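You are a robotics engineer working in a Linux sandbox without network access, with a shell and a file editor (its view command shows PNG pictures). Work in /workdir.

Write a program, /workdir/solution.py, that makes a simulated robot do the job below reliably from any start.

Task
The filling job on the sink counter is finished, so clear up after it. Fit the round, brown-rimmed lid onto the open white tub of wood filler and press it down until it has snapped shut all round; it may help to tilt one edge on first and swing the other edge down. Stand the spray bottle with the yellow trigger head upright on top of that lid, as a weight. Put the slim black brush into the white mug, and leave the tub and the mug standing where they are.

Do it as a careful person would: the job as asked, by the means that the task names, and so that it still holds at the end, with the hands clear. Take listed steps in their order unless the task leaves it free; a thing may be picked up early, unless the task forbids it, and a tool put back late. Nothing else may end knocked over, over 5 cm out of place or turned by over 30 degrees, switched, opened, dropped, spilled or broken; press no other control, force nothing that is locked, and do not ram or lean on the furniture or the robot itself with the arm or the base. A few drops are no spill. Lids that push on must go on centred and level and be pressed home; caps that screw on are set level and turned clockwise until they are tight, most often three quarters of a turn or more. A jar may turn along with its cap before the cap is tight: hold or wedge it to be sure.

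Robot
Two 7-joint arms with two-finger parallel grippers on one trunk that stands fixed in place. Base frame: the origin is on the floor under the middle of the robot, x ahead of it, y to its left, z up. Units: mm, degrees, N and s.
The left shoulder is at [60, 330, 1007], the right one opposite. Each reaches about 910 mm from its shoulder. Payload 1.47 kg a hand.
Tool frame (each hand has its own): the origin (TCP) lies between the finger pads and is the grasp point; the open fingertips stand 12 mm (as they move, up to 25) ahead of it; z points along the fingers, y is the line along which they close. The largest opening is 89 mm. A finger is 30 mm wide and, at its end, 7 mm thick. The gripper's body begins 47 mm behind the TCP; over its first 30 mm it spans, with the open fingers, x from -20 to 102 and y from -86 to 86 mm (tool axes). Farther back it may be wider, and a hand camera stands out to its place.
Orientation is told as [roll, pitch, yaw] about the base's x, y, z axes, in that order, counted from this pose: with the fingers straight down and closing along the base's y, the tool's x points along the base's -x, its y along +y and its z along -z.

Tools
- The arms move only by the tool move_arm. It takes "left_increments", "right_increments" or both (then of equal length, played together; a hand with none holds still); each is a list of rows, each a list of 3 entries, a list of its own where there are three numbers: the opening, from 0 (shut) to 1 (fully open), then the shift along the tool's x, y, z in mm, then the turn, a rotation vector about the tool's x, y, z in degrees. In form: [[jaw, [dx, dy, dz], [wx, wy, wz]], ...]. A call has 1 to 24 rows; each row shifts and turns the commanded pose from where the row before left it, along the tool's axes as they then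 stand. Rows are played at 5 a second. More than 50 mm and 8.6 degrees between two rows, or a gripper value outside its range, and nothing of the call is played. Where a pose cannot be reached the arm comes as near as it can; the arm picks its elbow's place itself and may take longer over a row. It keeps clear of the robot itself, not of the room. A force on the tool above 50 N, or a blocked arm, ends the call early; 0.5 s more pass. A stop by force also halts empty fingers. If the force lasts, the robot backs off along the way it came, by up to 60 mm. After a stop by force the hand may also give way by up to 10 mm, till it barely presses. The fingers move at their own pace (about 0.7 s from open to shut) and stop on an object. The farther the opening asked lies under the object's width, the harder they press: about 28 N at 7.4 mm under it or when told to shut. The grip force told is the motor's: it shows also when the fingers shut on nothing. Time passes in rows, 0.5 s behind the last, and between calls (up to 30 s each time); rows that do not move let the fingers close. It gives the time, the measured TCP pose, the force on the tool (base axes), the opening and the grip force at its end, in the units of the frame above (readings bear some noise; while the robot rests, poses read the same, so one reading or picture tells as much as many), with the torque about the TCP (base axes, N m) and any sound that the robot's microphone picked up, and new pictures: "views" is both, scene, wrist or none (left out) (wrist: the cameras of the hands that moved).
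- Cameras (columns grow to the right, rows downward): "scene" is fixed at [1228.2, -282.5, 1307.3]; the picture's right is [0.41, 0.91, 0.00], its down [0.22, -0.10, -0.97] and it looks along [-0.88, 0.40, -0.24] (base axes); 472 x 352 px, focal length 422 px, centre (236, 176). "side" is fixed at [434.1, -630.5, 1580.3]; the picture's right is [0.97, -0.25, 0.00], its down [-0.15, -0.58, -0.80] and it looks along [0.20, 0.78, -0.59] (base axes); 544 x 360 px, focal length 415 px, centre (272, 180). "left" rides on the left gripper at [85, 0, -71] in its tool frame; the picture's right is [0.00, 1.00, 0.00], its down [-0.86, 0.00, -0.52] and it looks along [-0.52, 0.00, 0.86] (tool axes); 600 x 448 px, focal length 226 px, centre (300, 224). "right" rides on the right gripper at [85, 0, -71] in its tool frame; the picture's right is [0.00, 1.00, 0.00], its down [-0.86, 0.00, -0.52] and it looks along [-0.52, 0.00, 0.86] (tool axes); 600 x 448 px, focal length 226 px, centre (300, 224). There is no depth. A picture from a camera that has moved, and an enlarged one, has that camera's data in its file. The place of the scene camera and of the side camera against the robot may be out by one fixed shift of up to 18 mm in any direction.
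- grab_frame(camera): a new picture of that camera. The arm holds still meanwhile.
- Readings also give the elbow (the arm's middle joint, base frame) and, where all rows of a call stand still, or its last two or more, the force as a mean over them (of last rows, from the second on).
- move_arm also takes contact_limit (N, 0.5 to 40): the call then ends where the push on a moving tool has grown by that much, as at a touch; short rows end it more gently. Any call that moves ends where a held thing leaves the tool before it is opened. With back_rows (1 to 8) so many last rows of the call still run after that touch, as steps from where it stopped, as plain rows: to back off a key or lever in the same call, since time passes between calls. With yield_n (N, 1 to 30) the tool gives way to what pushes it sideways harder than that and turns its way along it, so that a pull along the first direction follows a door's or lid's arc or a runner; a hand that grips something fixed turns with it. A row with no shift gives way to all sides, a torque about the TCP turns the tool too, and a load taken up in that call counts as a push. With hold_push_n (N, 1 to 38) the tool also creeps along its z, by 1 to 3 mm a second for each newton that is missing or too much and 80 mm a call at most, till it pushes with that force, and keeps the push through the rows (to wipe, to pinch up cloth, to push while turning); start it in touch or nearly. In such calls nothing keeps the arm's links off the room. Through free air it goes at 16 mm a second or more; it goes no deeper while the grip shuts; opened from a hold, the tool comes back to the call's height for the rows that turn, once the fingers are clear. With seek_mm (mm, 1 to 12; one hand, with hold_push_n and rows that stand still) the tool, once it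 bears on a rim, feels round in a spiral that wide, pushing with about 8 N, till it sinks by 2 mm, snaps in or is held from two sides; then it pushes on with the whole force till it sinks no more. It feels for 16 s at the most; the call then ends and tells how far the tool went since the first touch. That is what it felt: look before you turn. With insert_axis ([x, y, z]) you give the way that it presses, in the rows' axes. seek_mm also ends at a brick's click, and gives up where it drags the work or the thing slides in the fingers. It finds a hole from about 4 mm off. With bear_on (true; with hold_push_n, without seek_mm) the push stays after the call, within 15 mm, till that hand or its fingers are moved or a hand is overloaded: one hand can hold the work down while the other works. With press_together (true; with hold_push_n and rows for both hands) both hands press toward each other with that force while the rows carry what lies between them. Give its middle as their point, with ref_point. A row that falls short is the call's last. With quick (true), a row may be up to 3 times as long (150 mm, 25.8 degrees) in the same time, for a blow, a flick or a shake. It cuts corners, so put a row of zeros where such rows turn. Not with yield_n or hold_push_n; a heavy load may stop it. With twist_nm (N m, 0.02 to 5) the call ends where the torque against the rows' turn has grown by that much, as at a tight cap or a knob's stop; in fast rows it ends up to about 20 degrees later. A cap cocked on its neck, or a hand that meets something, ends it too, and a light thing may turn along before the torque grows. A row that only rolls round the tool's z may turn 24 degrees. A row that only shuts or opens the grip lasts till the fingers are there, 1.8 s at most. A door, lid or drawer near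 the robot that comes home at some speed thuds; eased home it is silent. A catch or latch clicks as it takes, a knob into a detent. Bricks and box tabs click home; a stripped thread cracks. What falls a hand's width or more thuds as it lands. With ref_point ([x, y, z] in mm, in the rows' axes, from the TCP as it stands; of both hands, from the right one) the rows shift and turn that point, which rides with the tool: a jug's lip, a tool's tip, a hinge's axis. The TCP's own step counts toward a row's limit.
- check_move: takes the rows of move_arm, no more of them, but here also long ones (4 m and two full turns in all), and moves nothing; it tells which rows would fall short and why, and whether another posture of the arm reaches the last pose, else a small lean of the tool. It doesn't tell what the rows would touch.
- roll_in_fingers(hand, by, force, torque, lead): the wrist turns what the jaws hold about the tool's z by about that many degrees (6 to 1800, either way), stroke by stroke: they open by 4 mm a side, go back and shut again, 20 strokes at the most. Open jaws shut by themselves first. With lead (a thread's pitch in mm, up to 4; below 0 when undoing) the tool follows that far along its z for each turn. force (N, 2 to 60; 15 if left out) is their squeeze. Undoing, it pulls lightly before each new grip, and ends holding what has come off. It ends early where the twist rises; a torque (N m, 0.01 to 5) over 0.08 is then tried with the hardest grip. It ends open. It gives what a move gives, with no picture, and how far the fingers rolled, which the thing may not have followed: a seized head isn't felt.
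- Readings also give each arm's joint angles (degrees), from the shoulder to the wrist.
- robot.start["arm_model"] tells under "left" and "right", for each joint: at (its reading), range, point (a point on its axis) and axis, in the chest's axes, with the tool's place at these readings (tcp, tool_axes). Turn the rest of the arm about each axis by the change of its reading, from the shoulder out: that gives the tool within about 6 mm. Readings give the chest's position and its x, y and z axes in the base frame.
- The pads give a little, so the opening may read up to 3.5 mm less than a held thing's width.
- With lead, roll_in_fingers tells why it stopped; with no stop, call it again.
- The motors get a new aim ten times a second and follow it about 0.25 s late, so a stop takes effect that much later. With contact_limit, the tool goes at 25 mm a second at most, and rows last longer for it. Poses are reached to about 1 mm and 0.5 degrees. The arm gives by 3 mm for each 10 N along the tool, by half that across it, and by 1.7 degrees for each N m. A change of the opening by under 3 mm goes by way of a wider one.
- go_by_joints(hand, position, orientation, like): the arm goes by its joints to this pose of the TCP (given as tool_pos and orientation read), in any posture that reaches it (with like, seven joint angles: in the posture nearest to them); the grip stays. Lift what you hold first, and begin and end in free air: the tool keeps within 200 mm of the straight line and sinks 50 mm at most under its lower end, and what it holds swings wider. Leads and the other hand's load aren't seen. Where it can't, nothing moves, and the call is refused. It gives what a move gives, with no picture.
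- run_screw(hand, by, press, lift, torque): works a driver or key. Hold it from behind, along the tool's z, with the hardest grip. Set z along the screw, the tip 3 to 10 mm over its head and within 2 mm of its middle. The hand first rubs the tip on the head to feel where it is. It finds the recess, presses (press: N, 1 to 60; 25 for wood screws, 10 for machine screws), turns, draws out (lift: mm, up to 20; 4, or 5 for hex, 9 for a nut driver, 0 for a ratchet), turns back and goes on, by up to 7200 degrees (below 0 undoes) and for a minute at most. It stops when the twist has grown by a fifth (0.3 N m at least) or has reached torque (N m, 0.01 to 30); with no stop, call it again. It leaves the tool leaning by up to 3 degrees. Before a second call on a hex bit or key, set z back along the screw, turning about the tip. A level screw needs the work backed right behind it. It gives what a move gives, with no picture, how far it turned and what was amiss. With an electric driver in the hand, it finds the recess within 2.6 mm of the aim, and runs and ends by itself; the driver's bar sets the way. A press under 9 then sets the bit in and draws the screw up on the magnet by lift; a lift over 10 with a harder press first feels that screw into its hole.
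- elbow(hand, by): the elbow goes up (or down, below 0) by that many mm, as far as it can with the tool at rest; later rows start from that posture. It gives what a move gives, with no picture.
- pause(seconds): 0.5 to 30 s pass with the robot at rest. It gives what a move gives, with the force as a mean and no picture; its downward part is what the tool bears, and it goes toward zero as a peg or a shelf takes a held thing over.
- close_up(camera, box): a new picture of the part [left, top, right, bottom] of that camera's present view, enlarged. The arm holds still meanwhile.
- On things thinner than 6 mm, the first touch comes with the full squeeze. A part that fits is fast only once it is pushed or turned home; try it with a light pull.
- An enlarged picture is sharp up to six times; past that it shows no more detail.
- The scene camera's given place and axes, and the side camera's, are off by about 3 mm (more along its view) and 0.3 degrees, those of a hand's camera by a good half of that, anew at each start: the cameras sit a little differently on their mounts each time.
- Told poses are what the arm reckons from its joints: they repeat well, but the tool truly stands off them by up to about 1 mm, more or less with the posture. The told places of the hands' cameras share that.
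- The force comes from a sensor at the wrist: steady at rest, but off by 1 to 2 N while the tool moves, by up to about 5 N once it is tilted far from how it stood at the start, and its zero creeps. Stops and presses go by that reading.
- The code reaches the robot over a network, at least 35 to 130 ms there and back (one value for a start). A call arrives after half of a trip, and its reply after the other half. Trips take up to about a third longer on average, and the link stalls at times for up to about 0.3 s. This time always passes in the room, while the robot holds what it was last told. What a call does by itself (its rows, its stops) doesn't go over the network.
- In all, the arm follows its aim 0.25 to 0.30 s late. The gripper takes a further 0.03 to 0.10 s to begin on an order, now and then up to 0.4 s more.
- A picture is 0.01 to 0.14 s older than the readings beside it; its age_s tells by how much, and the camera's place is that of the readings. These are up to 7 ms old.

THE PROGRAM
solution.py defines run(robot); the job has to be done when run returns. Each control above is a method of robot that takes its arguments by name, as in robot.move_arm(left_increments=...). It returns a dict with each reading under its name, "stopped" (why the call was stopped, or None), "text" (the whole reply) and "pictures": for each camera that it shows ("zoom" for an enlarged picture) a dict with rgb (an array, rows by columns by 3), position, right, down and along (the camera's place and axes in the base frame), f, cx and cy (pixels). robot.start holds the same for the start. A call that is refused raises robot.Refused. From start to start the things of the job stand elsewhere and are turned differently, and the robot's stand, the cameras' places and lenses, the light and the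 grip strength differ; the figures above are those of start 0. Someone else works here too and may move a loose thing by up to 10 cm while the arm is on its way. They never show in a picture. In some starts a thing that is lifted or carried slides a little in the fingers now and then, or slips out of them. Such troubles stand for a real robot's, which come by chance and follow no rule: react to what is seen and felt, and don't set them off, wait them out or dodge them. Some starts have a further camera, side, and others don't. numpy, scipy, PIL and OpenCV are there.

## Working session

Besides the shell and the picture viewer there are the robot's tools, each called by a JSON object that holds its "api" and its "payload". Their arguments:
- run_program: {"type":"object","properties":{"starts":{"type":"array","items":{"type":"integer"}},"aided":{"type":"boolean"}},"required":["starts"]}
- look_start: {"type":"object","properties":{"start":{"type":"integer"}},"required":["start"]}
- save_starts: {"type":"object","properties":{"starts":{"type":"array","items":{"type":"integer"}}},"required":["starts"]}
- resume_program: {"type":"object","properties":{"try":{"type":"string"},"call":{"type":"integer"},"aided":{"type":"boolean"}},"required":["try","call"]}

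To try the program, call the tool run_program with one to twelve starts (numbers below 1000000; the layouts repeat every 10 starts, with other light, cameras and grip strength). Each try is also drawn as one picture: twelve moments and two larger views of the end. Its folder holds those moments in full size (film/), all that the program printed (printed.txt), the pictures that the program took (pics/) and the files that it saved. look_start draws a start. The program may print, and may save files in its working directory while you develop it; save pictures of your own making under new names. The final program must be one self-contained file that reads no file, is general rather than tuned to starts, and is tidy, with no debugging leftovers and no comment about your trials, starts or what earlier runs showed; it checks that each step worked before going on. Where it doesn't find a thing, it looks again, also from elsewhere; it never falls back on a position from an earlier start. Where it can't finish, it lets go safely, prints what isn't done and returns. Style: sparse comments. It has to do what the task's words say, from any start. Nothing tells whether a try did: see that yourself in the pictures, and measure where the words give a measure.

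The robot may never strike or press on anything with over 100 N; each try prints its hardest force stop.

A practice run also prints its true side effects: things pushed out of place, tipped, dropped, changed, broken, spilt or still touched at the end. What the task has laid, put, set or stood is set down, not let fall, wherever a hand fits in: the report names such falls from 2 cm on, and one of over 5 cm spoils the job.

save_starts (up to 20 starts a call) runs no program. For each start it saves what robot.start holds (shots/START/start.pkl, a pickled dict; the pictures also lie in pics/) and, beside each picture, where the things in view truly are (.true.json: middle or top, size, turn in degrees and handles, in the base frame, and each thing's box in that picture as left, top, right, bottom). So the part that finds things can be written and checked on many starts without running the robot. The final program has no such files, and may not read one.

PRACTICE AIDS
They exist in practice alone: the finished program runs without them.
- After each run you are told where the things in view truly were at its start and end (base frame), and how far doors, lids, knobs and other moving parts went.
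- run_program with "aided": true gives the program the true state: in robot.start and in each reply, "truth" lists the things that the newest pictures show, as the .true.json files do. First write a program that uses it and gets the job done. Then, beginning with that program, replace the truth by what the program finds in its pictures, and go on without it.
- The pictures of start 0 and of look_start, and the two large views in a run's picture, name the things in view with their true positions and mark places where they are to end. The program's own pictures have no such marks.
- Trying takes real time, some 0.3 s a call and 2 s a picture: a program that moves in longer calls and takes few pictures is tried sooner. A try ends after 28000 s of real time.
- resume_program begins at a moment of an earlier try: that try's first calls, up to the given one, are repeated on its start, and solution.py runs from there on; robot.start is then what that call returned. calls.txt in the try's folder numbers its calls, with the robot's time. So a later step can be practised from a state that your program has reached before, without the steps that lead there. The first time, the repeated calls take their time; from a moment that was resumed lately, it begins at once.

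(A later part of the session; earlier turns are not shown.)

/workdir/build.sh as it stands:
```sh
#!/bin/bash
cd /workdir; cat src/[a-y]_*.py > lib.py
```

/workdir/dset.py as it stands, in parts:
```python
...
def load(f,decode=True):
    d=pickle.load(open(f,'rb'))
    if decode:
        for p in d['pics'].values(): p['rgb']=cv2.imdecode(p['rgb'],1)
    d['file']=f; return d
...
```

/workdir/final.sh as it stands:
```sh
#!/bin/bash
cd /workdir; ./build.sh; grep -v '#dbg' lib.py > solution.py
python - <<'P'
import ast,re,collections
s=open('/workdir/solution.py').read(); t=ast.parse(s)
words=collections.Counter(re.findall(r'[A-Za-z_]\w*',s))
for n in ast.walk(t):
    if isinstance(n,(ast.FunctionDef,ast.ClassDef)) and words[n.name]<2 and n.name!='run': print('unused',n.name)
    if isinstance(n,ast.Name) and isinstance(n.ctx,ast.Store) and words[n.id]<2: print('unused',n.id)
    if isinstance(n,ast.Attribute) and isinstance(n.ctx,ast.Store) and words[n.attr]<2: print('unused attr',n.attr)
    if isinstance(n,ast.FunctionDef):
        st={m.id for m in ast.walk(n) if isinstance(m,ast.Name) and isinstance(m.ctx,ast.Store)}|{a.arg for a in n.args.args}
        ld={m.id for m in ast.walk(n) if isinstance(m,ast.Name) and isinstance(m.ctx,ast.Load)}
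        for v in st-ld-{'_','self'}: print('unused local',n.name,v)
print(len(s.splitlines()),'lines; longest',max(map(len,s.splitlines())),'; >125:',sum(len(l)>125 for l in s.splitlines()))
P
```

```bash
cd /workdir; cat src/f_eyes.py
```

```text
# ---------------------------------------------------------------- finding things

# The ways that each thing can rest: its outline then, and its height over the counter.
RESTS = {"lid": [(lid_outline, 0), (rim_outline, 0), (shut_outline, SHUT_H - LID_H)],
         "tub": [(tub_outline, 0)], "mug": [(mug_outline, 0)], "bottle": [(bottle_outline, 0), (bottle_outline, SHUT_H)],
         "brush": [(functools.partial(brush_outline, bristles=(0, y, z)), BRUSH_R + PROP * (z < 0))
                   for y, z in ((-1, 0), (1, 0), (0, -1))]}
TURNS = {"bottle": range(0, 360, 30), "brush": range(0, 360, 6)}
EXTENTS = {"lid": (LID_R, -10, 20), "tub": (TUB_R, 0, TUB_H), "mug": (MUG_R, 40, MUG_H + 10),
           "bottle": (45, 125, BOTTLE_H + 10), "brush": (BRUSH_L / 2, -5, 5)}
LIKELY, SURE, PLAIN = 0.3, 0.55, 1.6  # merits from which a sight counts, needs no wider search, and has no rival


def merit_of(shares):
    """How well an outline fits, from its shares in each view."""
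    each = shares[:, 1] - 0.3 * shares[:, 0]
    return float(np.sum(np.where(each > 0, each, each / 2)))


class Sight:
    """An outline fitted to the views, from a peak of the search."""

    upturned, low_side = False, None

    def __init__(self, views, outline, peak, height_doubt=0.01):
        _, place, degrees, shifts = peak
        x, self.shifts, shares = fit(views, lambda x: [(outline, (x[:3], turn(UP, x[3])))], [*place, degrees],
                                     [30, 30, height_doubt, 20], shifts)
        self.views, self.foot, self.degrees, self.shares = views, x[:3], x[3], shares[:, 0]
        self.upturned, self.base = outline is rim_outline, self.foot
        self.outline = outline  #dbg
        self.merit = merit_of(self.shares) * (0.6 if self.upturned else 1)  # the rim alone fits either way up


class AskewSight(Sight):
    """The lid lying loose on the tub (its base), with a tilt and a place of its own."""

    def __init__(self, views, peak, tub):
        def parts(x):
            axes = Rotation.from_rotvec([-x[4], x[3], 0], degrees=True).as_matrix()
            return [(lid_outline, (x[:3], axes)), (wall_outline, (at(x[5:], tub[2]), np.eye(3)))]

        x, self.shifts, shares = fit(views, parts, [*peak[1], 0, 0, *tub[:2]], [30, 30, 3, 5, 5, 15, 15], peak[3],
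                                     (9, 6, 4, 2.5, 1.5, 1.5))
        self.views, self.foot, self.base, self.shares = views, x[:3], at(x[5:], tub[2]), shares.mean(1)
        self.low_side = unit(at(x[3:5], 1e-6))
        self.merit = merit_of(self.shares) * 0.8 * (length(x[3:5]) > 2.5)
        self.x = x  #dbg


def best_sight(sights):
    return max(sights, key=lambda sight: sight.merit, default=None)


def pose_scores(views, outline, poses):
    """How well the outline shows at each pose."""
    nudges, scores = box_points((-1, -1, -1), (1, 1, 1), 1), np.zeros(len(poses))
    for view, (i, pose) in itertools.product(views, enumerate(poses)):
        agree, seen = Probes(view, outline, pose).score(nudges * view.doubt, 4)
        scores[i] += (agree - 0.2 * seen).max()
    return scores


class Eyes:
    """Takes the pictures and keeps the room's things where they are seen."""

    def __init__(self, robot, room, arms):
        self.robot, self.room = robot, room
        self.arms = {arm.hand: arm for arm in arms}
        self.first = robot.start["pictures"]
        self.mounts, self.offsets = {}, {}
        room.cameras = [np.array(picture["position"]) for camera, picture in self.first.items() if camera not in HANDS]
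        for hand, arm in self.arms.items():
            picture = self.first[hand]
            axes = np.array([picture["right"], picture["down"], picture["along"]])
            self.mounts[hand] = ((picture["position"] - arm.pos) @ arm.rot, axes @ arm.rot)
        self.overview = [self.view(camera, picture) for camera, picture in self.first.items()]

    def view(self, camera, picture, skip=()):
        view = View(picture, camera, 2.0 if camera in self.arms else 4.0 if camera in self.offsets else 10.0)
        view.offset = self.offsets.get(camera, 0)
        view.eye = view.eye - view.offset
        view.hide([solid for arm in self.arms.values() for solid in arm.solids()] + self.room.solids(skip))
        return view

    def lens(self, camera):
        """The camera as it stands now, with its first picture."""
        picture = dict(self.first[camera])
        if camera in self.arms:
            arm, (place, axes) = self.arms[camera], self.mounts[camera]
            picture["position"] = arm.pos + arm.rot @ place
            picture["right"], picture["down"], picture["along"] = axes @ arm.rot.T
        return picture

    def look(self, points, skip):
        """New views, enlarged on the points, from the cameras that show some of them."""
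        views = []
        for camera in self.first:
            view = self.view(camera, self.lens(camera), skip)
            if view.shown(points) < 0.1:
                continue
            pixels = view.pixels(points)
            pixels = np.clip(pixels[pixels[:, 0] > -1e4], 0, view.size)
            low, high = pixels.min(0), pixels.max(0)
            half = view.size / 2 * np.clip(((high - low) / view.size).max(), 1 / 5, 1)
            middle = np.clip((low + high) / 2, half, view.size - half)
            box = np.round(np.concatenate([middle - half, middle + half])).astype(int).tolist()
            views.append(self.view(camera, self.robot.close_up(camera=camera, box=box)["pictures"]["zoom"], skip))
        return views

    def look_at(self, name, middle, reach):
        radius, low, high = EXTENTS[name]
        points = [ring(middle + UP * h, (radius + reach) * share) for h in (low, high) for share in (0.3, 0.65, 1)]
        return self.look(np.vstack(points), (name, "tub") if name == "lid" else (name,))

    def spot(self, name, views, middle, reach):
        """The best sight of the thing within reach of middle, in any way that it can rest."""
        def trust(places):  # the dark seams look much like the brush
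            return np.where((name == "brush") & (counter.seam_distance(places) < 28), 0.4, 1.0)

        counter, sights = self.room.counter, []
        for outline, height in RESTS[name]:
            if (reach > 50 or abs(counter.top + height - middle[2]) < 20) and all(sight.merit < PLAIN for sight in sights):
                peaks = search(views, outline, at(middle, counter.top + height), reach, TURNS.get(name, (0,)), 4.0,
                               lambda places: trust(places) * (counter.margin(places) > (-25 if name == "lid" else 10)))
                for sight in (Sight(views, outline, peak) for peak in peaks if peak[0] > peaks[0][0] / 2):
                    sight.merit *= trust(sight.foot)
                    sights.append(sight)
        tub = self.room.things["tub"]
        if name == "lid" and length(tub + UP * TUB_H - middle) < reach + 45 and all(sight.merit < 1 for sight in sights):
            sights += [AskewSight(views, peak, tub) for peak in search(views, lid_outline, tub + UP * (TUB_H - 2), 32)[:1]]
        return best_sight(sights)

    def note(self, name, sight):
        if name == "mug" and length(sight.foot - self.room.things["mug"]) > 12:
            self.room.handle = None
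        self.room.things[name] = sight.foot
        if name == "brush":
            self.room.brush_axis = unit(heading(sight.degrees) * BRUSH_L / 2 + UP * (sight.foot[2] - self.room.counter.top - BRUSH_R))
        if name == "bottle":
            self.room.trigger = heading(sight.degrees)
        if name == "lid":
            self.room.upturned, self.room.low_side = sight.upturned, sight.low_side
            if sight.foot[2] > self.room.counter.top + TUB_H / 2:
                self.room.things["tub"] = at(sight.base, self.room.counter.top)

    def calibrate(self, sight):
        """Learn how far off the fixed cameras stand from a thing that a hand's camera has seen too."""
        good = {view.camera: view.offset + shift for view, shift, share in zip(sight.views, sight.shifts, sight.shares)
                if share[1] > 0.6}
        if good.keys() & self.arms.keys():
            self.offsets.update({camera: offset for camera, offset in good.items() if camera not in self.arms})

    def find(self, name, everywhere=False):
        """Look for the thing where it was, then round that place; tells whether it was found."""
        counter, last = self.room.counter, self.room.things.get(name)
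        sight = None if last is None else self.spot(name, self.look_at(name, last, 25), last, 16)
        if not sight or sight.merit < SURE or length(sight.foot - last) > 7:
            middle, reach = (counter.corner + counter.axes @ [-130, 290, 0], 380) if everywhere or last is None else (last, 130)
            sight = self.spot(name, self.look_at(name, middle, reach), middle, reach) or sight
            if not sight or sight.merit < LIKELY / 2:
                return False
            sight = self.spot(name, self.look_at(name, sight.foot, 25), sight.foot, 16)
        if not sight or sight.merit < LIKELY:
            return False
        self.note(name, sight)
        self.calibrate(sight)
        return True

    def look_over(self):
        """Bring the places of the standing things up to date."""
        for name in ("tub", "mug", "bottle"):
            self.find(name)
        if self.room.handle is None:
            self.find_handle()

    def gather(self, cameras):
        """Add whole pictures to the overview."""
        self.overview += [self.view(camera, self.robot.grab_frame(camera=camera)["pictures"][camera]) for camera in cameras]

    def survey(self):
        """Find the counter and what stands on it in the overview; tells whether that worked."""
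        def in_reach(places):
            return (places[..., 0] > -100) & (np.abs(np.hypot(places[..., 0], places[..., 1]) - 650) < 350)

        views = self.overview
        peaks = [peak for z in range(800, 1100, 30) for peak in search(views, lid_outline, at((200, 0), z), 850, (0,), 8, in_reach)]
        if not peaks:
            return False
        sights = {"lid": Sight(views, lid_outline, max(peaks, key=lambda peak: peak[0]), 30)}
        for name in ("tub", "mug", "bottle"):
            outline = RESTS[name][0][0]
            peaks = search(views, outline, sights["lid"].foot, 650, TURNS.get(name, (0,))[::2], 6, in_reach)
            sights[name] = best_sight(Sight(views, outline, peak) for peak in peaks)
        self.log = sights  #dbg
        if not all(sight and sight.merit > SURE for sight in sights.values()):
            return False
        self.room.things.update({name: sight.foot for name, sight in sights.items()})
        self.calibrate(sights["lid"])
        for view in views:
            view.hide(self.room.solids(()))
            view.eye = view.eye - self.offsets.get(view.camera, 0)
        self.room.counter = find_counter(views, sights["lid"].foot, list(self.room.things.values()))
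        return True

    def place_counter(self):
        self.room.counter = fit_counter(self.overview, self.room.counter)

    def find_handle(self):
        """Note the way that the mug's handle points, if one way stands out."""
        mug, bearings = self.room.things["mug"], np.arange(0, 360, 10)
        views = self.look(np.vstack([ring(mug + UP * h, 85) for h in (0, MUG_H)]), ())
        scores = pose_scores(views, handle_outline, [(mug, turn(UP, bearing)) for bearing in bearings])
        if scores.max() > np.roll(scores, -scores.argmax())[3:-2].max() + 0.2:
            self.room.handle = heading(bearings[scores.argmax()])

    def held_lid(self, arm):
        """See how the held lid hangs (middle and droop, as for hooked_pose); tells whether the tub is seen under it."""
        ahead, tub, load = arm.rot[:, 2], self.room.things["tub"], arm.load
        level = tool_axes(np.cross(ahead, np.cross(UP, ahead)), ahead)

        def lid(x):
            axes = turn(level[:, 1], x[3]) @ level
            return [(lid_outline, (arm.pos + arm.rot @ x[:3] - ahead * LID_R + axes @ [LID_R, 0, -LID_H / 2], axes))]

        def both(x):
            return lid(x) + [(tub_outline, (at(x[4:], tub[2]), np.eye(3)))]

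        rim = ring(arm.pos + arm.rot @ PINCH, LID_R + 12)
        views = self.look(np.vstack([rim + UP * 12, rim - UP * 80, ring(tub, TUB_R + 12)]), ("lid", "tub"))
        doubts, reaches = [3, 1.5, 4, 8, 15, 15], (9, 6, 4, 2.5, 1.5, 1.5)
        fits = [fit(views, lid, [*PINCH, droop], doubts[:4], np.zeros((len(views), 3)), reaches) for droop in range(0, 105, 8)]
        x, shifts, shares = max(fits, key=lambda found: merit_of(found[2][:, 0]))
        self.log = x, shares, views, lid, shifts  #dbg
        if merit_of(shares[:, 0]) < LIKELY / 2:  # glare may wash out the label
            raise Failed("the lid is not seen in the fingers")
        load.middle, load.droop = x[:3], x[3]
        for peak in search(views, tub_outline, tub, 24)[:1]:
            x, _, shares = fit(views, both, [*PINCH, load.droop, *peak[1][:2]], doubts, shifts, reaches[1:])
            self.log = x, shares, views, both, _  #dbg
            if min(2 * merit_of(shares[:, 0]), merit_of(shares[:, 1])) > LIKELY:
                load.middle, load.droop, self.room.things["tub"] = x[:3], x[3], at(x[4:], tub[2])
                return True
        return False

    def held_brush(self, arm):
        """See how far the brush has swung between the fingers; gives that angle and turns the load by it."""
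        points = arm.load.points
        axis = unit(points[0] - points[-1])
        pivot = points[0] + axis * (([0, 0, tip_reach(arm.opening) - 5] - points[0]) @ axis)
        swings = np.array([swing for swing in range(-90, 91, 3) if swing == 0 or (turn([0, 1, 0], swing) @ axis)[2] > -0.35])
        tips = np.array([turn([0, 1, 0], swing) @ (points[0] - pivot) for swing in swings])
        lines = arm.pos + (pivot + tips[:, None] * np.linspace(0.25, 1.2, 20)[:, None]) @ arm.rot.T
        shaft, end, beyond = lines[:, :15], lines[:, 11:15], lines[:, 16:]
        views = [view for view in self.look(np.vstack(lines[:, ::3]), ("brush",)) if view.camera != arm.hand]
        poses = [(arm.pos + arm.rot @ pivot, arm.rot @ tool_axes([0, 1, 0], tip)) for tip in tips]
        scores = -np.minimum(0.02 * np.abs(swings), 0.15 + 0.003 * np.abs(swings))
        for view in views:
            edges = pose_scores([view], lambda eye: shaft_outline(eye, 10, length(tips[0]) - 8), poses)
            support = edges + 0.5 * view.dark_share(shaft) + 0.4 * view.dark_share(end)
            scores += support - 0.6 * np.maximum(support, 0.5) * view.dark_share(beyond)  # the brush does not run on
        swing = swings[scores.argmax()] if scores.max() > 0.45 else 0
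        arm.load.points = pivot + (points - pivot) @ turn([0, 1, 0], swing).T
        self.log = scores.max(), swing  #dbg
        return abs(swing)

    def brush_in_mug(self):
        """Whether the brush is seen leaning on the mug's rim from inside: plainly by one camera, or fairly by two."""
        rim = self.room.things["mug"] + UP * MUG_H
        views = self.look(np.vstack([ring(rim + UP * h, r) for h in (-20, 50) for r in (20, 80)]), ("mug", "brush"))
        axes = np.array([turn(UP, bearing) @ turn([0, 1, 0], -slope)[:, 0]
                         for bearing, slope in itertools.product(range(0, 360, 5), (40, 48, 56, 64))])
        lines = (rim + unit(axes * [1, 1, 0]) * 36)[:, None] + axes[:, None] * np.linspace(-14, 32, 9)[:, None]
        shares = [np.zeros(len(axes))] * 2
        for view in views:
            side_on = np.linalg.norm(np.cross(axes, unit(rim - view.eye)), axis=1)
            shares.append(view.dark_share(lines) * np.clip((side_on - 0.35) / 0.3, 0, 1))
        second, best = np.sort(shares, 0)[-2:].max(1)
        self.log = best, second  #dbg
        return best > 0.85 or second > 0.52
```

```bash
cd /workdir; ./final.sh; cp solution.py final_077.py; grep -c dbg solution.py; awk 'length>125 {print FILENAME": "FNR": "length}' solution.py | wc -l
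```

```text
2039 lines; longest 134 ; >125: 17
0
17
```

{"api": "run_program", "payload": {"starts": [200,201,202,203,204,205,206,207,208,209]}}

```text
start 200: the program ran to its end; ended at 381 s after 374 calls; force stops 0; side effects: none; picture: runs/077_start200/film.png
truly, at the start (base frame, mm): wood filler tub middle [685.0, -110.0, 990.0], turned 163.0 degrees; spray bottle of green cleaner middle [663.0, 207.0, 1064.0], turned -45.0 degrees; lid middle [581.0, -213.0, 950.0], turned -45.0 degrees; black detail brush middle [638.0, 60.0, 949.0], turned -123.0 degrees; enamel mug middle [768.0, 24.0, 985.0], turned -45.0 degrees; spray trigger middle [642.0, 228.0, 1196.0], turned to -0.0 degrees (shut 0.0, open 18.0); spray head middle [657.0, 213.0, 1100.0], turned -45.0 degrees
truly, at the end (base frame, mm): wood filler tub middle [683.0, -104.0, 990.0], turned 163.0 degrees; spray bottle of green cleaner middle [685.0, -102.0, 1157.0], turned -48.0 degrees; lid middle [683.0, -104.0, 1033.0], turned -46.0 degrees; black detail brush middle [770.0, 27.0, 1008.0], turned -45.0 degrees; enamel mug middle [768.0, 24.0, 985.0], turned -45.0 degrees; spray trigger middle [666.0, -80.0, 1289.0], turned to -0.0 degrees (shut 0.0, open 18.0); spray head middle [680.0, -96.0, 1193.0], turned -48.0 degrees
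truly, parts that move: spray trigger turns from 0 (shut) to 18 (open) degrees: -0 at the start, -0 to -0 on the way, -0 at the end; swing spout turns from -35 (shut) to 70 (open) degrees: 0 at the start, 0 to 0 on the way, 0 at the end; hot tap turns from 0 (shut) to 85 (open) degrees: 0 at the start, 0 to 0 on the way, 0 at the end; cold tap turns from 0 (shut) to 85 (open) degrees: 0 at the start, 0 to 0 on the way, 0 at the end
Done: shutting the tub.
Done: standing the bottle on the lid.
Done: putting the brush into the mug.

start 201: the program ran to its end; ended at 377 s after 343 calls; force stops 0; side effects: none; picture: runs/077_start201/film.png
truly, at the start (base frame, mm): wood filler tub middle [685.0, -174.0, 990.0], turned -143.0 degrees; spray bottle of green cleaner middle [617.0, 182.0, 1064.0], turned -45.0 degrees; lid middle [535.0, -238.0, 950.0], turned -45.0 degrees; black detail brush middle [571.0, -26.0, 949.0], turned 65.0 degrees; enamel mug middle [723.0, -1.0, 985.0], turned -45.0 degrees; spray trigger middle [597.0, 202.0, 1196.0], turned to -0.0 degrees (shut 0.0, open 18.0); spray head middle [612.0, 187.0, 1100.0], turned -45.0 degrees
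truly, at the end (base frame, mm): wood filler tub middle [687.0, -173.0, 990.0], turned -143.0 degrees; spray bottle of green cleaner middle [685.0, -172.0, 1157.0], turned -53.0 degrees; lid middle [687.0, -173.0, 1033.0], turned -45.0 degrees; black detail brush middle [720.0, -2.0, 1004.0], turned 111.0 degrees; enamel mug middle [721.0, 0.0, 985.0], turned -45.0 degrees; spray trigger middle [668.0, -148.0, 1289.0], turned to -0.0 degrees (shut 0.0, open 18.0); spray head middle [681.0, -166.0, 1193.0], turned -53.0 degrees
truly, parts that move: spray trigger turns from 0 (shut) to 18 (open) degrees: -0 at the start, -0 to -0 on the way, -0 at the end; swing spout turns from -35 (shut) to 70 (open) degrees: 0 at the start, 0 to 0 on the way, 0 at the end; hot tap turns from 0 (shut) to 85 (open) degrees: 0 at the start, 0 to 0 on the way, 0 at the end; cold tap turns from 0 (shut) to 85 (open) degrees: 0 at the start, 0 to 0 on the way, 0 at the end
Done: shutting the tub.
Done: standing the bottle on the lid.
Done: putting the brush into the mug.

start 202: the program ran to its end; ended at 347 s after 342 calls; force stops 0; side effects: none; picture: runs/077_start202/film.png
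truly, at the start (base frame, mm): wood filler tub middle [664.0, -128.0, 990.0], turned 20.0 degrees; spray bottle of green cleaner middle [611.0, 188.0, 1064.0], turned -45.0 degrees; lid middle [529.0, -232.0, 950.0], turned -45.0 degrees; black detail brush middle [567.0, 45.0, 949.0], turned 87.0 degrees; enamel mug middle [716.0, 5.0, 985.0], turned -45.0 degrees; spray trigger middle [590.0, 209.0, 1196.0], turned to -0.0 degrees (shut 0.0, open 18.0); spray head middle [606.0, 193.0, 1100.0], turned -45.0 degrees
truly, at the end (base frame, mm): wood filler tub middle [665.0, -125.0, 990.0], turned 22.0 degrees; spray bottle of green cleaner middle [667.0, -121.0, 1157.0], turned -49.0 degrees; lid middle [665.0, -125.0, 1033.0], turned -49.0 degrees; black detail brush middle [732.0, 7.0, 1011.0], turned 148.0 degrees; enamel mug middle [716.0, 5.0, 985.0], turned -45.0 degrees; spray trigger middle [647.0, -99.0, 1289.0], turned to -0.0 degrees (shut 0.0, open 18.0); spray head middle [662.0, -115.0, 1193.0], turned -49.0 degrees
truly, parts that move: spray trigger turns from 0 (shut) to 18 (open) degrees: -0 at the start, -0 to -0 on the way, -0 at the end; swing spout turns from -35 (shut) to 70 (open) degrees: 0 at the start, 0 to 0 on the way, 0 at the end; hot tap turns from 0 (shut) to 85 (open) degrees: 0 at the start, 0 to 0 on the way, 0 at the end; cold tap turns from 0 (shut) to 85 (open) degrees: 0 at the start, 0 to 0 on the way, 0 at the end
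Done: shutting the tub.
Done: standing the bottle on the lid.
Done: putting the brush into the mug.

start 203: the program ran to its end; ended at 415 s after 393 calls; force stops 0; side effects: none; picture: runs/077_start203/film.png
truly, at the start (base frame, mm): wood filler tub middle [624.0, -172.0, 990.0], turned 120.0 degrees; spray bottle of green cleaner middle [572.0, 175.0, 1064.0], turned -45.0 degrees; lid middle [490.0, -245.0, 950.0], turned -45.0 degrees; black detail brush middle [549.0, 35.0, 949.0], turned -92.0 degrees; enamel mug middle [740.0, -36.0, 985.0], turned 87.0 degrees; spray trigger middle [552.0, 195.0, 1196.0], turned to -0.0 degrees (shut 0.0, open 18.0); spray head middle [567.0, 180.0, 1100.0], turned -45.0 degrees
truly, at the end (base frame, mm): wood filler tub middle [622.0, -169.0, 990.0], turned 120.0 degrees; spray bottle of green cleaner middle [624.0, -165.0, 1157.0], turned -51.0 degrees; lid middle [622.0, -169.0, 1033.0], turned -44.0 degrees; black detail brush middle [744.0, -36.0, 1004.0], turned -124.0 degrees; enamel mug middle [740.0, -36.0, 985.0], turned 87.0 degrees; spray trigger middle [606.0, -143.0, 1289.0], turned to -0.0 degrees (shut 0.0, open 18.0); spray head middle [620.0, -159.0, 1193.0], turned -51.0 degrees
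truly, parts that move: spray trigger turns from 0 (shut) to 18 (open) degrees: -0 at the start, -0 to -0 on the way, -0 at the end; swing spout turns from -35 (shut) to 70 (open) degrees: 0 at the start, 0 to 0 on the way, 0 at the end; hot tap turns from 0 (shut) to 85 (open) degrees: 0 at the start, 0 to 0 on the way, 0 at the end; cold tap turns from 0 (shut) to 85 (open) degrees: 0 at the start, 0 to 0 on the way, 0 at the end
the brush was moved
Done: shutting the tub.
Done: standing the bottle on the lid.
Done: putting the brush into the mug.

start 204: the program ran to its end; ended at 326 s after 319 calls; force stops 0; side effects: none; picture: runs/077_start204/film.png
truly, at the start (base frame, mm): wood filler tub middle [420.0, -569.0, 990.0], turned -90.0 degrees; spray bottle of green cleaner middle [615.0, -320.0, 1064.0], turned -90.0 degrees; lid middle [260.0, -559.0, 950.0], turned -90.0 degrees; black detail brush middle [438.0, -374.0, 949.0], turned 101.0 degrees; enamel mug middle [560.0, -524.0, 985.0], turned -90.0 degrees; spray trigger middle [615.0, -291.0, 1196.0], turned to -0.0 degrees (shut 0.0, open 18.0); spray head middle [615.0, -313.0, 1100.0], turned -90.0 degrees
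truly, at the end (base frame, mm): wood filler tub middle [421.0, -569.0, 990.0], turned -90.0 degrees; spray bottle of green cleaner middle [423.0, -569.0, 1158.0], turned -100.0 degrees; lid middle [421.0, -569.0, 1034.0], turned -115.0 degrees; black detail brush middle [567.0, -528.0, 1005.0], turned 84.0 degrees; enamel mug middle [560.0, -524.0, 985.0], turned -90.0 degrees; spray trigger middle [429.0, -540.0, 1290.0], turned to -0.0 degrees (shut 0.0, open 18.0); spray head middle [425.0, -561.0, 1195.0], turned -100.0 degrees
truly, parts that move: spray trigger turns from 0 (shut) to 18 (open) degrees: -0 at the start, -0 to -0 on the way, -0 at the end; swing spout turns from -35 (shut) to 70 (open) degrees: 0 at the start, 0 to 0 on the way, 0 at the end; hot tap turns from 0 (shut) to 85 (open) degrees: 0 at the start, 0 to 0 on the way, 0 at the end; cold tap turns from 0 (shut) to 85 (open) degrees: 0 at the start, 0 to 0 on the way, 0 at the end
Done: shutting the tub.
Done: standing the bottle on the lid.
Done: putting the brush into the mug.

start 205: the program ran to its end; ended at 416 s after 385 calls; force stops 0; side effects: none; picture: runs/077_start205/film.png
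truly, at the start (base frame, mm): wood filler tub middle [662.0, -138.0, 990.0], turned -45.0 degrees; spray bottle of green cleaner middle [624.0, 175.0, 1064.0], turned -45.0 degrees; lid middle [542.0, -244.0, 950.0], turned -45.0 degrees; black detail brush middle [548.0, 50.0, 949.0], turned -175.0 degrees; enamel mug middle [768.0, -23.0, 985.0], turned 89.0 degrees; spray trigger middle [604.0, 195.0, 1196.0], turned to -0.0 degrees (shut 0.0, open 18.0); spray head middle [619.0, 180.0, 1100.0], turned -45.0 degrees
truly, at the end (base frame, mm): wood filler tub middle [662.0, -138.0, 990.0], turned -45.0 degrees; spray bottle of green cleaner middle [663.0, -137.0, 1157.0], turned -45.0 degrees; lid middle [662.0, -138.0, 1033.0], turned -46.0 degrees; black detail brush middle [797.0, -43.0, 1013.0], turned 150.0 degrees; enamel mug middle [768.0, -22.0, 985.0], turned 89.0 degrees; spray trigger middle [643.0, -117.0, 1289.0], turned to -0.0 degrees (shut 0.0, open 18.0); spray head middle [658.0, -132.0, 1193.0], turned -45.0 degrees
truly, parts that move: spray trigger turns from 0 (shut) to 18 (open) degrees: -0 at the start, -0 to -0 on the way, -0 at the end; swing spout turns from -35 (shut) to 70 (open) degrees: 0 at the start, 0 to 0 on the way, 0 at the end; hot tap turns from 0 (shut) to 85 (open) degrees: 0 at the start, 0 to 0 on the way, 0 at the end; cold tap turns from 0 (shut) to 85 (open) degrees: 0 at the start, 0 to 0 on the way, 0 at the end
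the brush did not come between the fingers
Done: shutting the tub.
Done: standing the bottle on the lid.
Done: putting the brush into the mug.

start 206: the program ran to its end; ended at 430 s after 426 calls; force stops 0; side effects: none; picture: runs/077_start206/film.png
truly, at the start (base frame, mm): wood filler tub middle [654.0, -139.0, 990.0], turned -31.0 degrees; spray bottle of green cleaner middle [630.0, 169.0, 1064.0], turned -45.0 degrees; lid middle [546.0, -249.0, 950.0], turned -45.0 degrees; black detail brush middle [584.0, -13.0, 949.0], turned 62.0 degrees; enamel mug middle [771.0, -32.0, 985.0], turned 100.0 degrees; spray trigger middle [610.0, 190.0, 1196.0], turned to -0.0 degrees (shut 0.0, open 18.0); spray head middle [625.0, 175.0, 1100.0], turned -45.0 degrees
truly, at the end (base frame, mm): wood filler tub middle [646.0, -135.0, 990.0], turned -31.0 degrees; spray bottle of green cleaner middle [644.0, -134.0, 1157.0], turned -49.0 degrees; lid middle [646.0, -135.0, 1033.0], turned -44.0 degrees; black detail brush middle [773.0, -11.0, 1015.0], turned -89.0 degrees; enamel mug middle [771.0, -32.0, 985.0], turned 100.0 degrees; spray trigger middle [625.0, -112.0, 1289.0], turned to -0.0 degrees (shut 0.0, open 18.0); spray head middle [639.0, -129.0, 1193.0], turned -49.0 degrees
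truly, parts that move: spray trigger turns from 0 (shut) to 18 (open) degrees: -0 at the start, -0 to -0 on the way, -0 at the end; swing spout turns from -35 (shut) to 70 (open) degrees: 0 at the start, 0 to 0 on the way, 0 at the end; hot tap turns from 0 (shut) to 85 (open) degrees: 0 at the start, 0 to 0 on the way, 0 at the end; cold tap turns from 0 (shut) to 85 (open) degrees: 0 at the start, 0 to 0 on the way, 0 at the end
the brush slipped out of the fingers
Done: shutting the tub.
Done: standing the bottle on the lid.
Done: putting the brush into the mug.

start 207: the program ran to its end; ended at 366 s after 354 calls; force stops 0; side effects: none; picture: runs/077_start207/film.png
truly, at the start (base frame, mm): wood filler tub middle [714.0, -143.0, 990.0], turned 45.0 degrees; spray bottle of green cleaner middle [695.0, 175.0, 1064.0], turned -45.0 degrees; lid middle [613.0, -245.0, 950.0], turned -45.0 degrees; black detail brush middle [658.0, -60.0, 949.0], turned 51.0 degrees; enamel mug middle [774.0, 28.0, 985.0], turned -42.0 degrees; spray trigger middle [675.0, 195.0, 1196.0], turned to -0.0 degrees (shut 0.0, open 18.0); spray head middle [690.0, 180.0, 1100.0], turned -45.0 degrees
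truly, at the end (base frame, mm): wood filler tub middle [714.0, -141.0, 990.0], turned 45.0 degrees; spray bottle of green cleaner middle [712.0, -138.0, 1157.0], turned -43.0 degrees; lid middle [714.0, -141.0, 1033.0], turned -46.0 degrees; black detail brush middle [734.0, 37.0, 1013.0], turned 24.0 degrees; enamel mug middle [775.0, 28.0, 985.0], turned -43.0 degrees; spray trigger middle [691.0, -118.0, 1289.0], turned to -0.0 degrees (shut 0.0, open 18.0); spray head middle [707.0, -133.0, 1193.0], turned -43.0 degrees
truly, parts that move: spray trigger turns from 0 (shut) to 18 (open) degrees: -0 at the start, -0 to -0 on the way, -0 at the end; swing spout turns from -35 (shut) to 70 (open) degrees: 0 at the start, 0 to 0 on the way, 0 at the end; hot tap turns from 0 (shut) to 85 (open) degrees: 0 at the start, 0 to 0 on the way, 0 at the end; cold tap turns from 0 (shut) to 85 (open) degrees: 0 at the start, 0 to 0 on the way, 0 at the end
Done: shutting the tub.
Done: standing the bottle on the lid.
Done: putting the brush into the mug.

start 208: the program ran to its end; ended at 474 s after 446 calls; force stops 0; side effects: none; picture: runs/077_start208/film.png
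truly, at the start (base frame, mm): wood filler tub middle [628.0, -175.0, 990.0], turned -45.0 degrees; spray bottle of green cleaner middle [590.0, 138.0, 1064.0], turned -45.0 degrees; lid middle [508.0, -281.0, 950.0], turned -45.0 degrees; black detail brush middle [563.0, -109.0, 949.0], turned 43.0 degrees; enamel mug middle [695.0, -45.0, 985.0], turned -45.0 degrees; spray trigger middle [570.0, 158.0, 1196.0], turned to -0.0 degrees (shut 0.0, open 18.0); spray head middle [585.0, 143.0, 1100.0], turned -45.0 degrees
truly, at the end (base frame, mm): wood filler tub middle [630.0, -175.0, 990.0], turned -45.0 degrees; spray bottle of green cleaner middle [633.0, -176.0, 1157.0], turned -46.0 degrees; lid middle [630.0, -175.0, 1033.0], turned -45.0 degrees; black detail brush middle [709.0, -44.0, 1013.0], turned 148.0 degrees; enamel mug middle [694.0, -44.0, 985.0], turned -45.0 degrees; spray trigger middle [613.0, -155.0, 1289.0], turned to -0.0 degrees (shut 0.0, open 18.0); spray head middle [628.0, -170.0, 1193.0], turned -46.0 degrees
truly, parts that move: spray trigger turns from 0 (shut) to 18 (open) degrees: -0 at the start, -0 to -0 on the way, -0 at the end; swing spout turns from -35 (shut) to 70 (open) degrees: 0 at the start, 0 to 0 on the way, 0 at the end; hot tap turns from 0 (shut) to 85 (open) degrees: 0 at the start, 0 to 0 on the way, 0 at the end; cold tap turns from 0 (shut) to 85 (open) degrees: 0 at the start, 0 to 0 on the way, 0 at the end
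the brush did not come between the fingers
the brush slipped out of the fingers
Done: shutting the tub.
Done: standing the bottle on the lid.
Done: putting the brush into the mug.

start 209: the program ran to its end; ended at 497 s after 493 calls; force stops 0; side effects: none; picture: runs/077_start209/film.png
truly, at the start (base frame, mm): wood filler tub middle [625.0, -143.0, 990.0], turned 166.0 degrees; spray bottle of green cleaner middle [578.0, 181.0, 1064.0], turned -45.0 degrees; lid middle [496.0, -240.0, 950.0], turned -45.0 degrees; black detail brush middle [570.0, 19.0, 949.0], turned 65.0 degrees; enamel mug middle [728.0, 4.0, 985.0], turned 118.0 degrees; spray trigger middle [557.0, 201.0, 1196.0], turned to -0.0 degrees (shut 0.0, open 18.0); spray head middle [572.0, 186.0, 1100.0], turned -45.0 degrees
truly, at the end (base frame, mm): wood filler tub middle [621.0, -139.0, 990.0], turned 166.0 degrees; spray bottle of green cleaner middle [622.0, -139.0, 1157.0], turned -49.0 degrees; lid middle [621.0, -139.0, 1033.0], turned -44.0 degrees; black detail brush middle [751.0, -15.0, 1004.0], turned 141.0 degrees; enamel mug middle [728.0, 4.0, 985.0], turned 118.0 degrees; spray trigger middle [603.0, -117.0, 1289.0], turned to -0.0 degrees (shut 0.0, open 18.0); spray head middle [617.0, -133.0, 1193.0], turned -49.0 degrees
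truly, parts that move: spray trigger turns from 0 (shut) to 18 (open) degrees: -0 at the start, -0 to -0 on the way, -0 at the end; swing spout turns from -35 (shut) to 70 (open) degrees: 0 at the start, 0 to 0 on the way, 0 at the end; hot tap turns from 0 (shut) to 85 (open) degrees: 0 at the start, 0 to 0 on the way, 0 at the end; cold tap turns from 0 (shut) to 85 (open) degrees: 0 at the start, 0 to 0 on the way, 0 at the end
the brush slipped out of the fingers
the brush slipped out of the fingers
Done: shutting the tub.
Done: standing the bottle on the lid.
Done: putting the brush into the mug.
```

```bash
cd /workdir; head -4 runs/076_start134/printed.txt; sed -n 1,60p src/e_ways.py; grep -n "HOOKED\b\|HOVER\|STEEPEST" src/*.py | head
```

```text
start [420.8, -525.9, 1065.0] [0.0, -0.3, 0.2] stopped in row 12 (right hand): the force on the tool changed by as much as was asked; the commanded pose now lies on the row's line, as far along as the tool got  [([420.0, -569.0, 1034.0], 0, [1030.0, 1039.0])]
 [420.9, -525.8, 1065.0] [0.1, -0.3, 0.1] None  [([420.0, -569.0, 1034.0], 0, [1030.0, 1039.0])]
up [420.4, -526.2, 1080.1] [-0.1, -0.4, -0.4] None snap [([420.0, -569.0, 1034.0], 0, [1030.0, 1039.0])]
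 [420.1, -569.5, 1066.7] [0.0, -0.3, -0.8] None  [([420.0, -569.0, 1034.0], 0, [1030.0, 1039.0])]


# ---------------------------------------------------------------- ways to do the steps

LID_INSET = 18.0  # how far the lid's middle stays on the counter while its rim overhangs
PINCH = np.array([0.0, 0.0, LID_R + 25 - 20])  # the lid's middle in the hand that pinches its rim
CARRY, HOVER = 120.0, 55.0  # the lid's height over the tub on the way there, and while the two are lined up
HOOKED = 12.0  # the lid's tilt on the tub when the fingers let go
STEEPEST = 42.0  # the most that the lid may droop in the fingers and still be hooked on
NECK_H, NECK_WIDTH, NECK_AHEAD = 184.0, 49.0, 10.0
BOTTLE_GAP = 85.0  # the carried bottle's height over the lid; it may slide this far before its head catches
CENTRED = 16.0  # the bottle's foot is wholly on the lid within this of its middle
BRUSH_GAP = 26.0
BRUSH_GRIPS = ((1, 136, 0), (1, 118, 4), (-1, BRUSH_L - BRUSH_HEAD - 4, 15))  # the head goes in first where it can


def facing(arm, point):
    """The level direction from the arm's shoulder to the point."""
    return unit(at(point - arm.chain.shoulder, 0))


def tip_offset(rot, opening=0.0):
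    """From a spot on a level surface to the TCP, when the fingertips stand on it."""
    reach = tip_reach(opening)
    corners = np.array([[x, y * (opening / 2 + 7), reach] for x in (-15, 15) for y in (-1, 1)]) @ rot.T
    return -corners[corners[:, 2] < corners[:, 2].min() + 2].mean(0) * [1, 1, 0] - UP * corners[:, 2].min()


def camera_pose(eye, target, roll=0.0):
    """The tool pose that puts its camera at eye, with the target in the free part of the picture."""
    along = unit(target - eye)
    right = turn(along, roll) @ unit(np.cross(UP, along))
    along = turn(right, -12) @ along
    rot = np.array([right, np.cross(along, right), along]).T @ CAMERA_AXES
    rot = Rotation.from_matrix(rot).as_matrix()
    return eye - rot @ CAMERA_PLACE, rot


def fingertip_ways(arms, spots, touch, lift=45.0):
    """Ways to come down on the first spot with shut fingers and pass over the others."""
    ways = []
    for arm, lean, yaw in itertools.product(arms, (0, 15, 30), range(-90, 91, 30)):
        out = facing(arm, spots[0])
        rot = turn(np.cross(UP, out), -lean) @ turn(UP, azimuth(out) + yaw) @ TOOL_DOWN
        offset = tip_offset(rot)
        stops = [Stop(spots[0] + offset + UP * lift, rot, 0)] + [Stop(spot + offset, rot, 0, touch) for spot in spots]
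        stops.append(Stop(spots[-1] + offset + UP * lift, rot, 0, touch))
        ways.append(Way(arm, stops, 0.3 * lean + 0.03 * abs(yaw), offset=offset))
    return ways


def hooked_pose(tub, rot, middle, droop, tilt, over, high):
    """The hand's pose with the lid tilted and its far edge at the tub's far rim.

    middle is where the lid's middle would be in the tool frame without its droop about the pinched rim.
    """
    ahead, across = rot[:, 2], np.cross(UP, rot[:, 2])
    rim = tub + ahead * (TUB_R + over) + UP * (TUB_H + high) - turn(across, tilt) @ ahead * (TUB_R + LID_R)
    tipped = turn(across, max(tilt - droop, 0))
    return rim - tipped @ (rot @ middle - ahead * LID_R), tipped @ rot
src/e_ways.py:7:CARRY, HOVER = 120.0, 55.0  # the lid's height over the tub on the way there, and while the two are lined up
src/e_ways.py:8:HOOKED = 12.0  # the lid's tilt on the tub when the fingers let go
src/e_ways.py:9:STEEPEST = 42.0  # the most that the lid may droop in the fingers and still be hooked on
src/e_ways.py:79:                 Stop(*hooked_pose(tub, end, PINCH, 0, HOOKED, -55, 12), 17, ["tub", "lid"])]
src/g_job.py:193:            if lid.droop > STEEPEST:
src/g_job.py:195:            hover, tilt = hooked(0, 0, max(HOVER, 16 + 2 * LID_R * math.sin(math.radians(lid.droop)))), max(20, lid.droop)
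src/g_job.py:204:                arm.move(hooked(HOOKED, -1, 0.5), step=2, degrees=1.5)
src/g_job.py:205:                if self.eyes.held_lid(arm) and length((hooked(HOOKED, -1, 0.5)[0] - arm.aim[0])[:2]) < 8:
src/g_job.py:207:                        arm.move(hooked(HOOKED, 5, 0.5), hooked(HOOKED, -1.5, 0.5), step=1.5, degrees=1.5)
```

View /workdir/runs/077_start204/film.png

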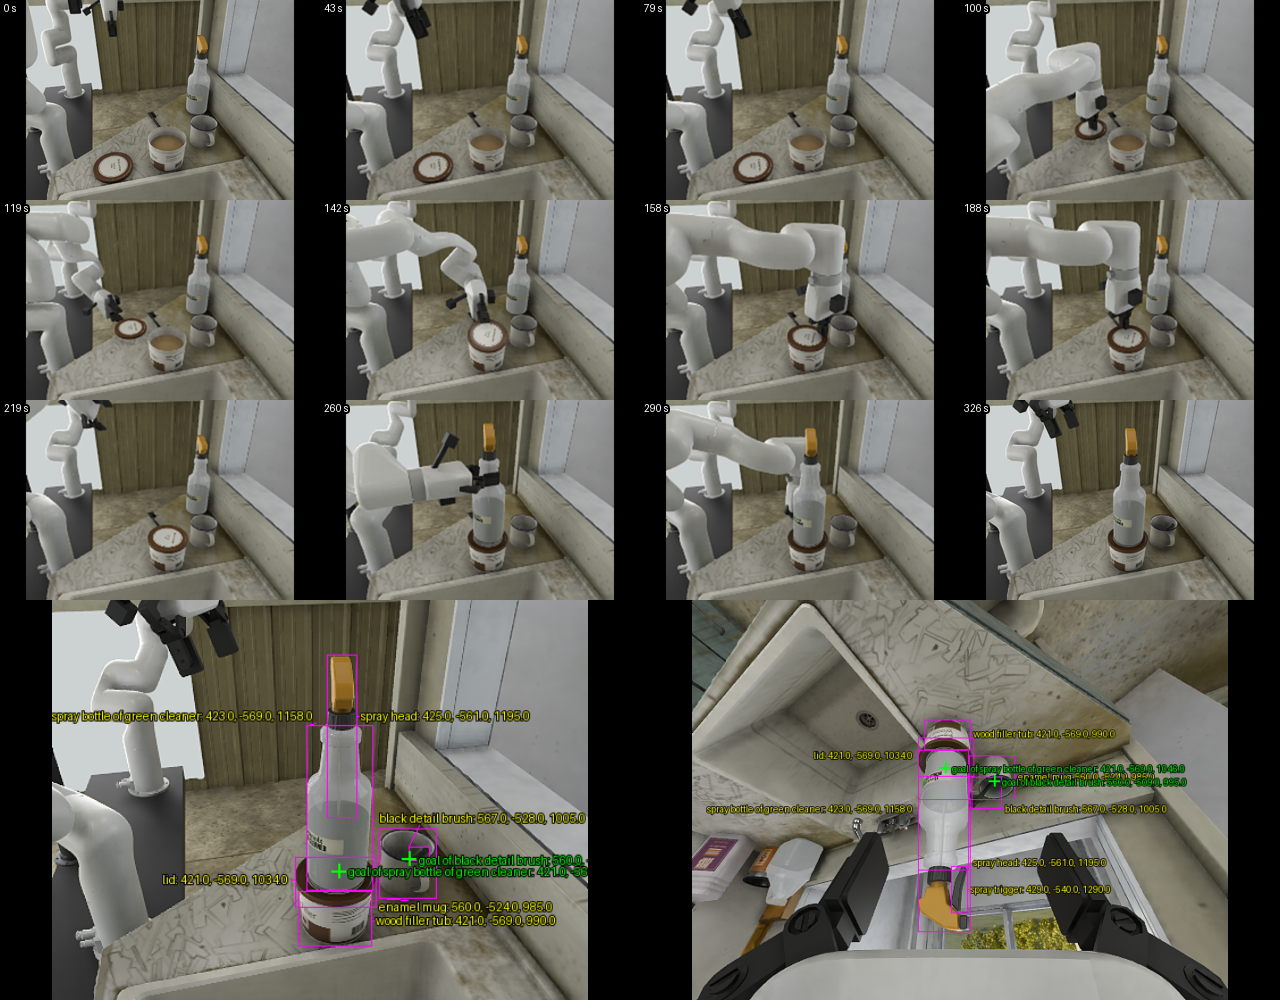

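```bash
cd /workdir; cat > probe_lid.py <<'P'
import numpy as np, json
from scipy.spatial.transform import Rotation
def run(robot):
    plan=json.load(open('/workdir/arg.json'))
    def T():
        rep=robot.grab_frame(camera='scene' )
        t={t['name']:t for t in rep.get('truth') or []}
        return [(t[n]['centre'][2],t[n]['tilt'],t[n]['foot_top_z']) for n in ('lid',) if n in t]
    def show(r,l=''):
        print(l,r['right_tool_pos'],r['right_ft_force'][2],bool(r['stopped']),r['text'].partition('heard:')[2][:20].strip(),T())
    r=robot.pause(seconds=.5)
    R=Rotation.from_euler('xyz',r['right_orientation'],degrees=True).as_matrix()@np.diag([-1,1,-1.])
    for kind,x,y,*more in plan:
        d=R.T@(np.array([420+x,-569+y,1080 if kind=='t' else 1067])-r['right_tool_pos'])
        r=robot.move_arm(right_increments=[[0,[d[0]/4,d[1]/4,0],[0,0,0]]]*4+[[0,[0,0,d[2]/2],[0,0,0]]]*2)
        if kind=='t':
            r=robot.move_arm(right_increments=[[0,[0,0,more[0] if more else 1.5],[0,0,0]]]*24,contact_limit=2); show(r,('t',x,y))
        else:
            for i in range(more[0]):
                r=robot.move_arm(right_increments=[[0,[0,0,more[1]],[0,0,0]],[0,[0,0,0],[0,0,0]]]); show(r,('p',x,y,i))
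        r=robot.move_arm(right_increments=[[0,[0,0,(r['right_tool_pos'][2]-1082)/2],[0,0,0]]]*2); show(r,'up')
P
cat > solution.py <<'P'
import sys
sys.path.insert(0,'/workdir')
from probe_lid import run
P
echo '[["p",0,0,14,1.2]]' > arg.json
```

```text
(no output)
```

{"api": "resume_program", "payload": {"try": "073_start134", "call": 145, "aided": true}}

```text
start 134: the program ran to its end; ended at 208 s after 32 calls; force stops 0; side effects: none; picture: runs/078_start134/film.png
truly, at the start (base frame, mm): wood filler tub middle [420.0, -569.0, 990.0], turned -90.0 degrees; spray bottle of green cleaner middle [615.0, -320.0, 1064.0], turned -90.0 degrees; lid middle [260.0, -559.0, 950.0], turned -90.0 degrees; black detail brush middle [438.0, -374.0, 949.0], turned 101.0 degrees; enamel mug middle [560.0, -524.0, 985.0], turned -90.0 degrees; spray head middle [615.0, -313.0, 1100.0], turned -90.0 degrees; spray trigger middle [615.0, -291.0, 1196.0], turned to -0.0 degrees (shut 0.0, open 18.0)
truly, at the end (base frame, mm): wood filler tub middle [420.0, -569.0, 990.0], turned -90.0 degrees; spray bottle of green cleaner middle [615.0, -320.0, 1064.0], turned -90.0 degrees; lid middle [420.0, -569.0, 1033.0], turned -115.0 degrees; black detail brush middle [438.0, -374.0, 949.0], turned 101.0 degrees; enamel mug middle [560.0, -524.0, 985.0], turned -90.0 degrees; swing spout middle [520.0, -878.0, 1069.0], turned to 0.0 degrees (shut -35.0, open 70.0); hot tap middle [599.0, -851.0, 999.0], turned to 0.0 degrees (shut 0.0, open 85.0); spray head middle [615.0, -313.0, 1100.0], turned -90.0 degrees; spray trigger middle [615.0, -291.0, 1196.0], turned to -0.0 degrees (shut 0.0, open 18.0); cold tap middle [599.0, -953.0,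 999.0], turned to 0.0 degrees (shut 0.0, open 85.0)
truly, parts that move: spray trigger turns from 0 (shut) to 18 (open) degrees: -0 at the start, -0 to -0 on the way, -0 at the end; swing spout turns from -35 (shut) to 70 (open) degrees: 0 at the start, 0 to 0 on the way, 0 at the end; hot tap turns from 0 (shut) to 85 (open) degrees: 0 at the start, 0 to 0 on the way, 0 at the end; cold tap turns from 0 (shut) to 85 (open) degrees: 0 at the start, 0 to 0 on the way, 0 at the end
('p', 0, 0, 0) [420.3, -568.9, 1066.0] -0.1 False  [(1034.0, 0, [1030.0, 1039.0])]
('p', 0, 0, 1) [420.3, -568.7, 1065.0] -0.4 False  [(1034.0, 0, [1030.0, 1039.0])]
('p', 0, 0, 2) [420.4, -568.6, 1064.8] 1.8 False  [(1034.0, 0, [1030.0, 1039.0])]
('p', 0, 0, 3) [420.4, -568.6, 1064.7] 4.1 False  [(1034.0, 0, [1030.0, 1039.0])]
('p', 0, 0, 4) [420.4, -568.5, 1064.7] 6.1 False  [(1034.0, 0, [1030.0, 1039.0])]
('p', 0, 0, 5) [420.1, -568.4, 1064.5] 9.3 False  [(1034.0, 0, [1029.0, 1039.0])]
('p', 0, 0, 6) [420.4, -568.6, 1064.4] 11.5 False  [(1034.0, 0, [1029.0, 1039.0])]
('p', 0, 0, 7) [420.5, -568.5, 1064.4] 13.3 False  [(1034.0, 0, [1029.0, 1039.0])]
('p', 0, 0, 8) [420.5, -568.6, 1064.3] 14.6 False  [(1034.0, 0, [1029.0, 1039.0])]
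('p', 0, 0, 9) [420.2, -568.7, 1063.5] 15.0 False snap [(1033.0, 0, [1028.0, 1038.0])]
('p', 0, 0, 10) [420.2, -568.6, 1063.4] 16.6 False  [(1033.0, 0, [1028.0, 1038.0])]
('p', 0, 0, 11) [420.2, -568.6, 1063.4] 20.0 False  [(1033.0, 0, [1028.0, 1038.0])]
('p', 0, 0, 12) [420.2, -568.6, 1063.4] 21.9 False  [(1033.0, 0, [1028.0, 1038.0])]
('p', 0, 0, 13) [420.2, -568.6, 1063.3] 23.8 False  [(1033.0, 0, [1028.0, 1038.0])]
up [420.2, -568.6, 1068.6] -0.5 False  [(1033.0, 0, [1028.0, 1038.0])]
```

```bash
cd /workdir; echo '[["t",0,44],["t",0,-44],["t",-44,0],["t",44,0],["t",0,44],["t",0,-44],["t",-44,0],["t",44,0],["p",0,0,6,3]]' > arg.json
```

```text
(no output)
```

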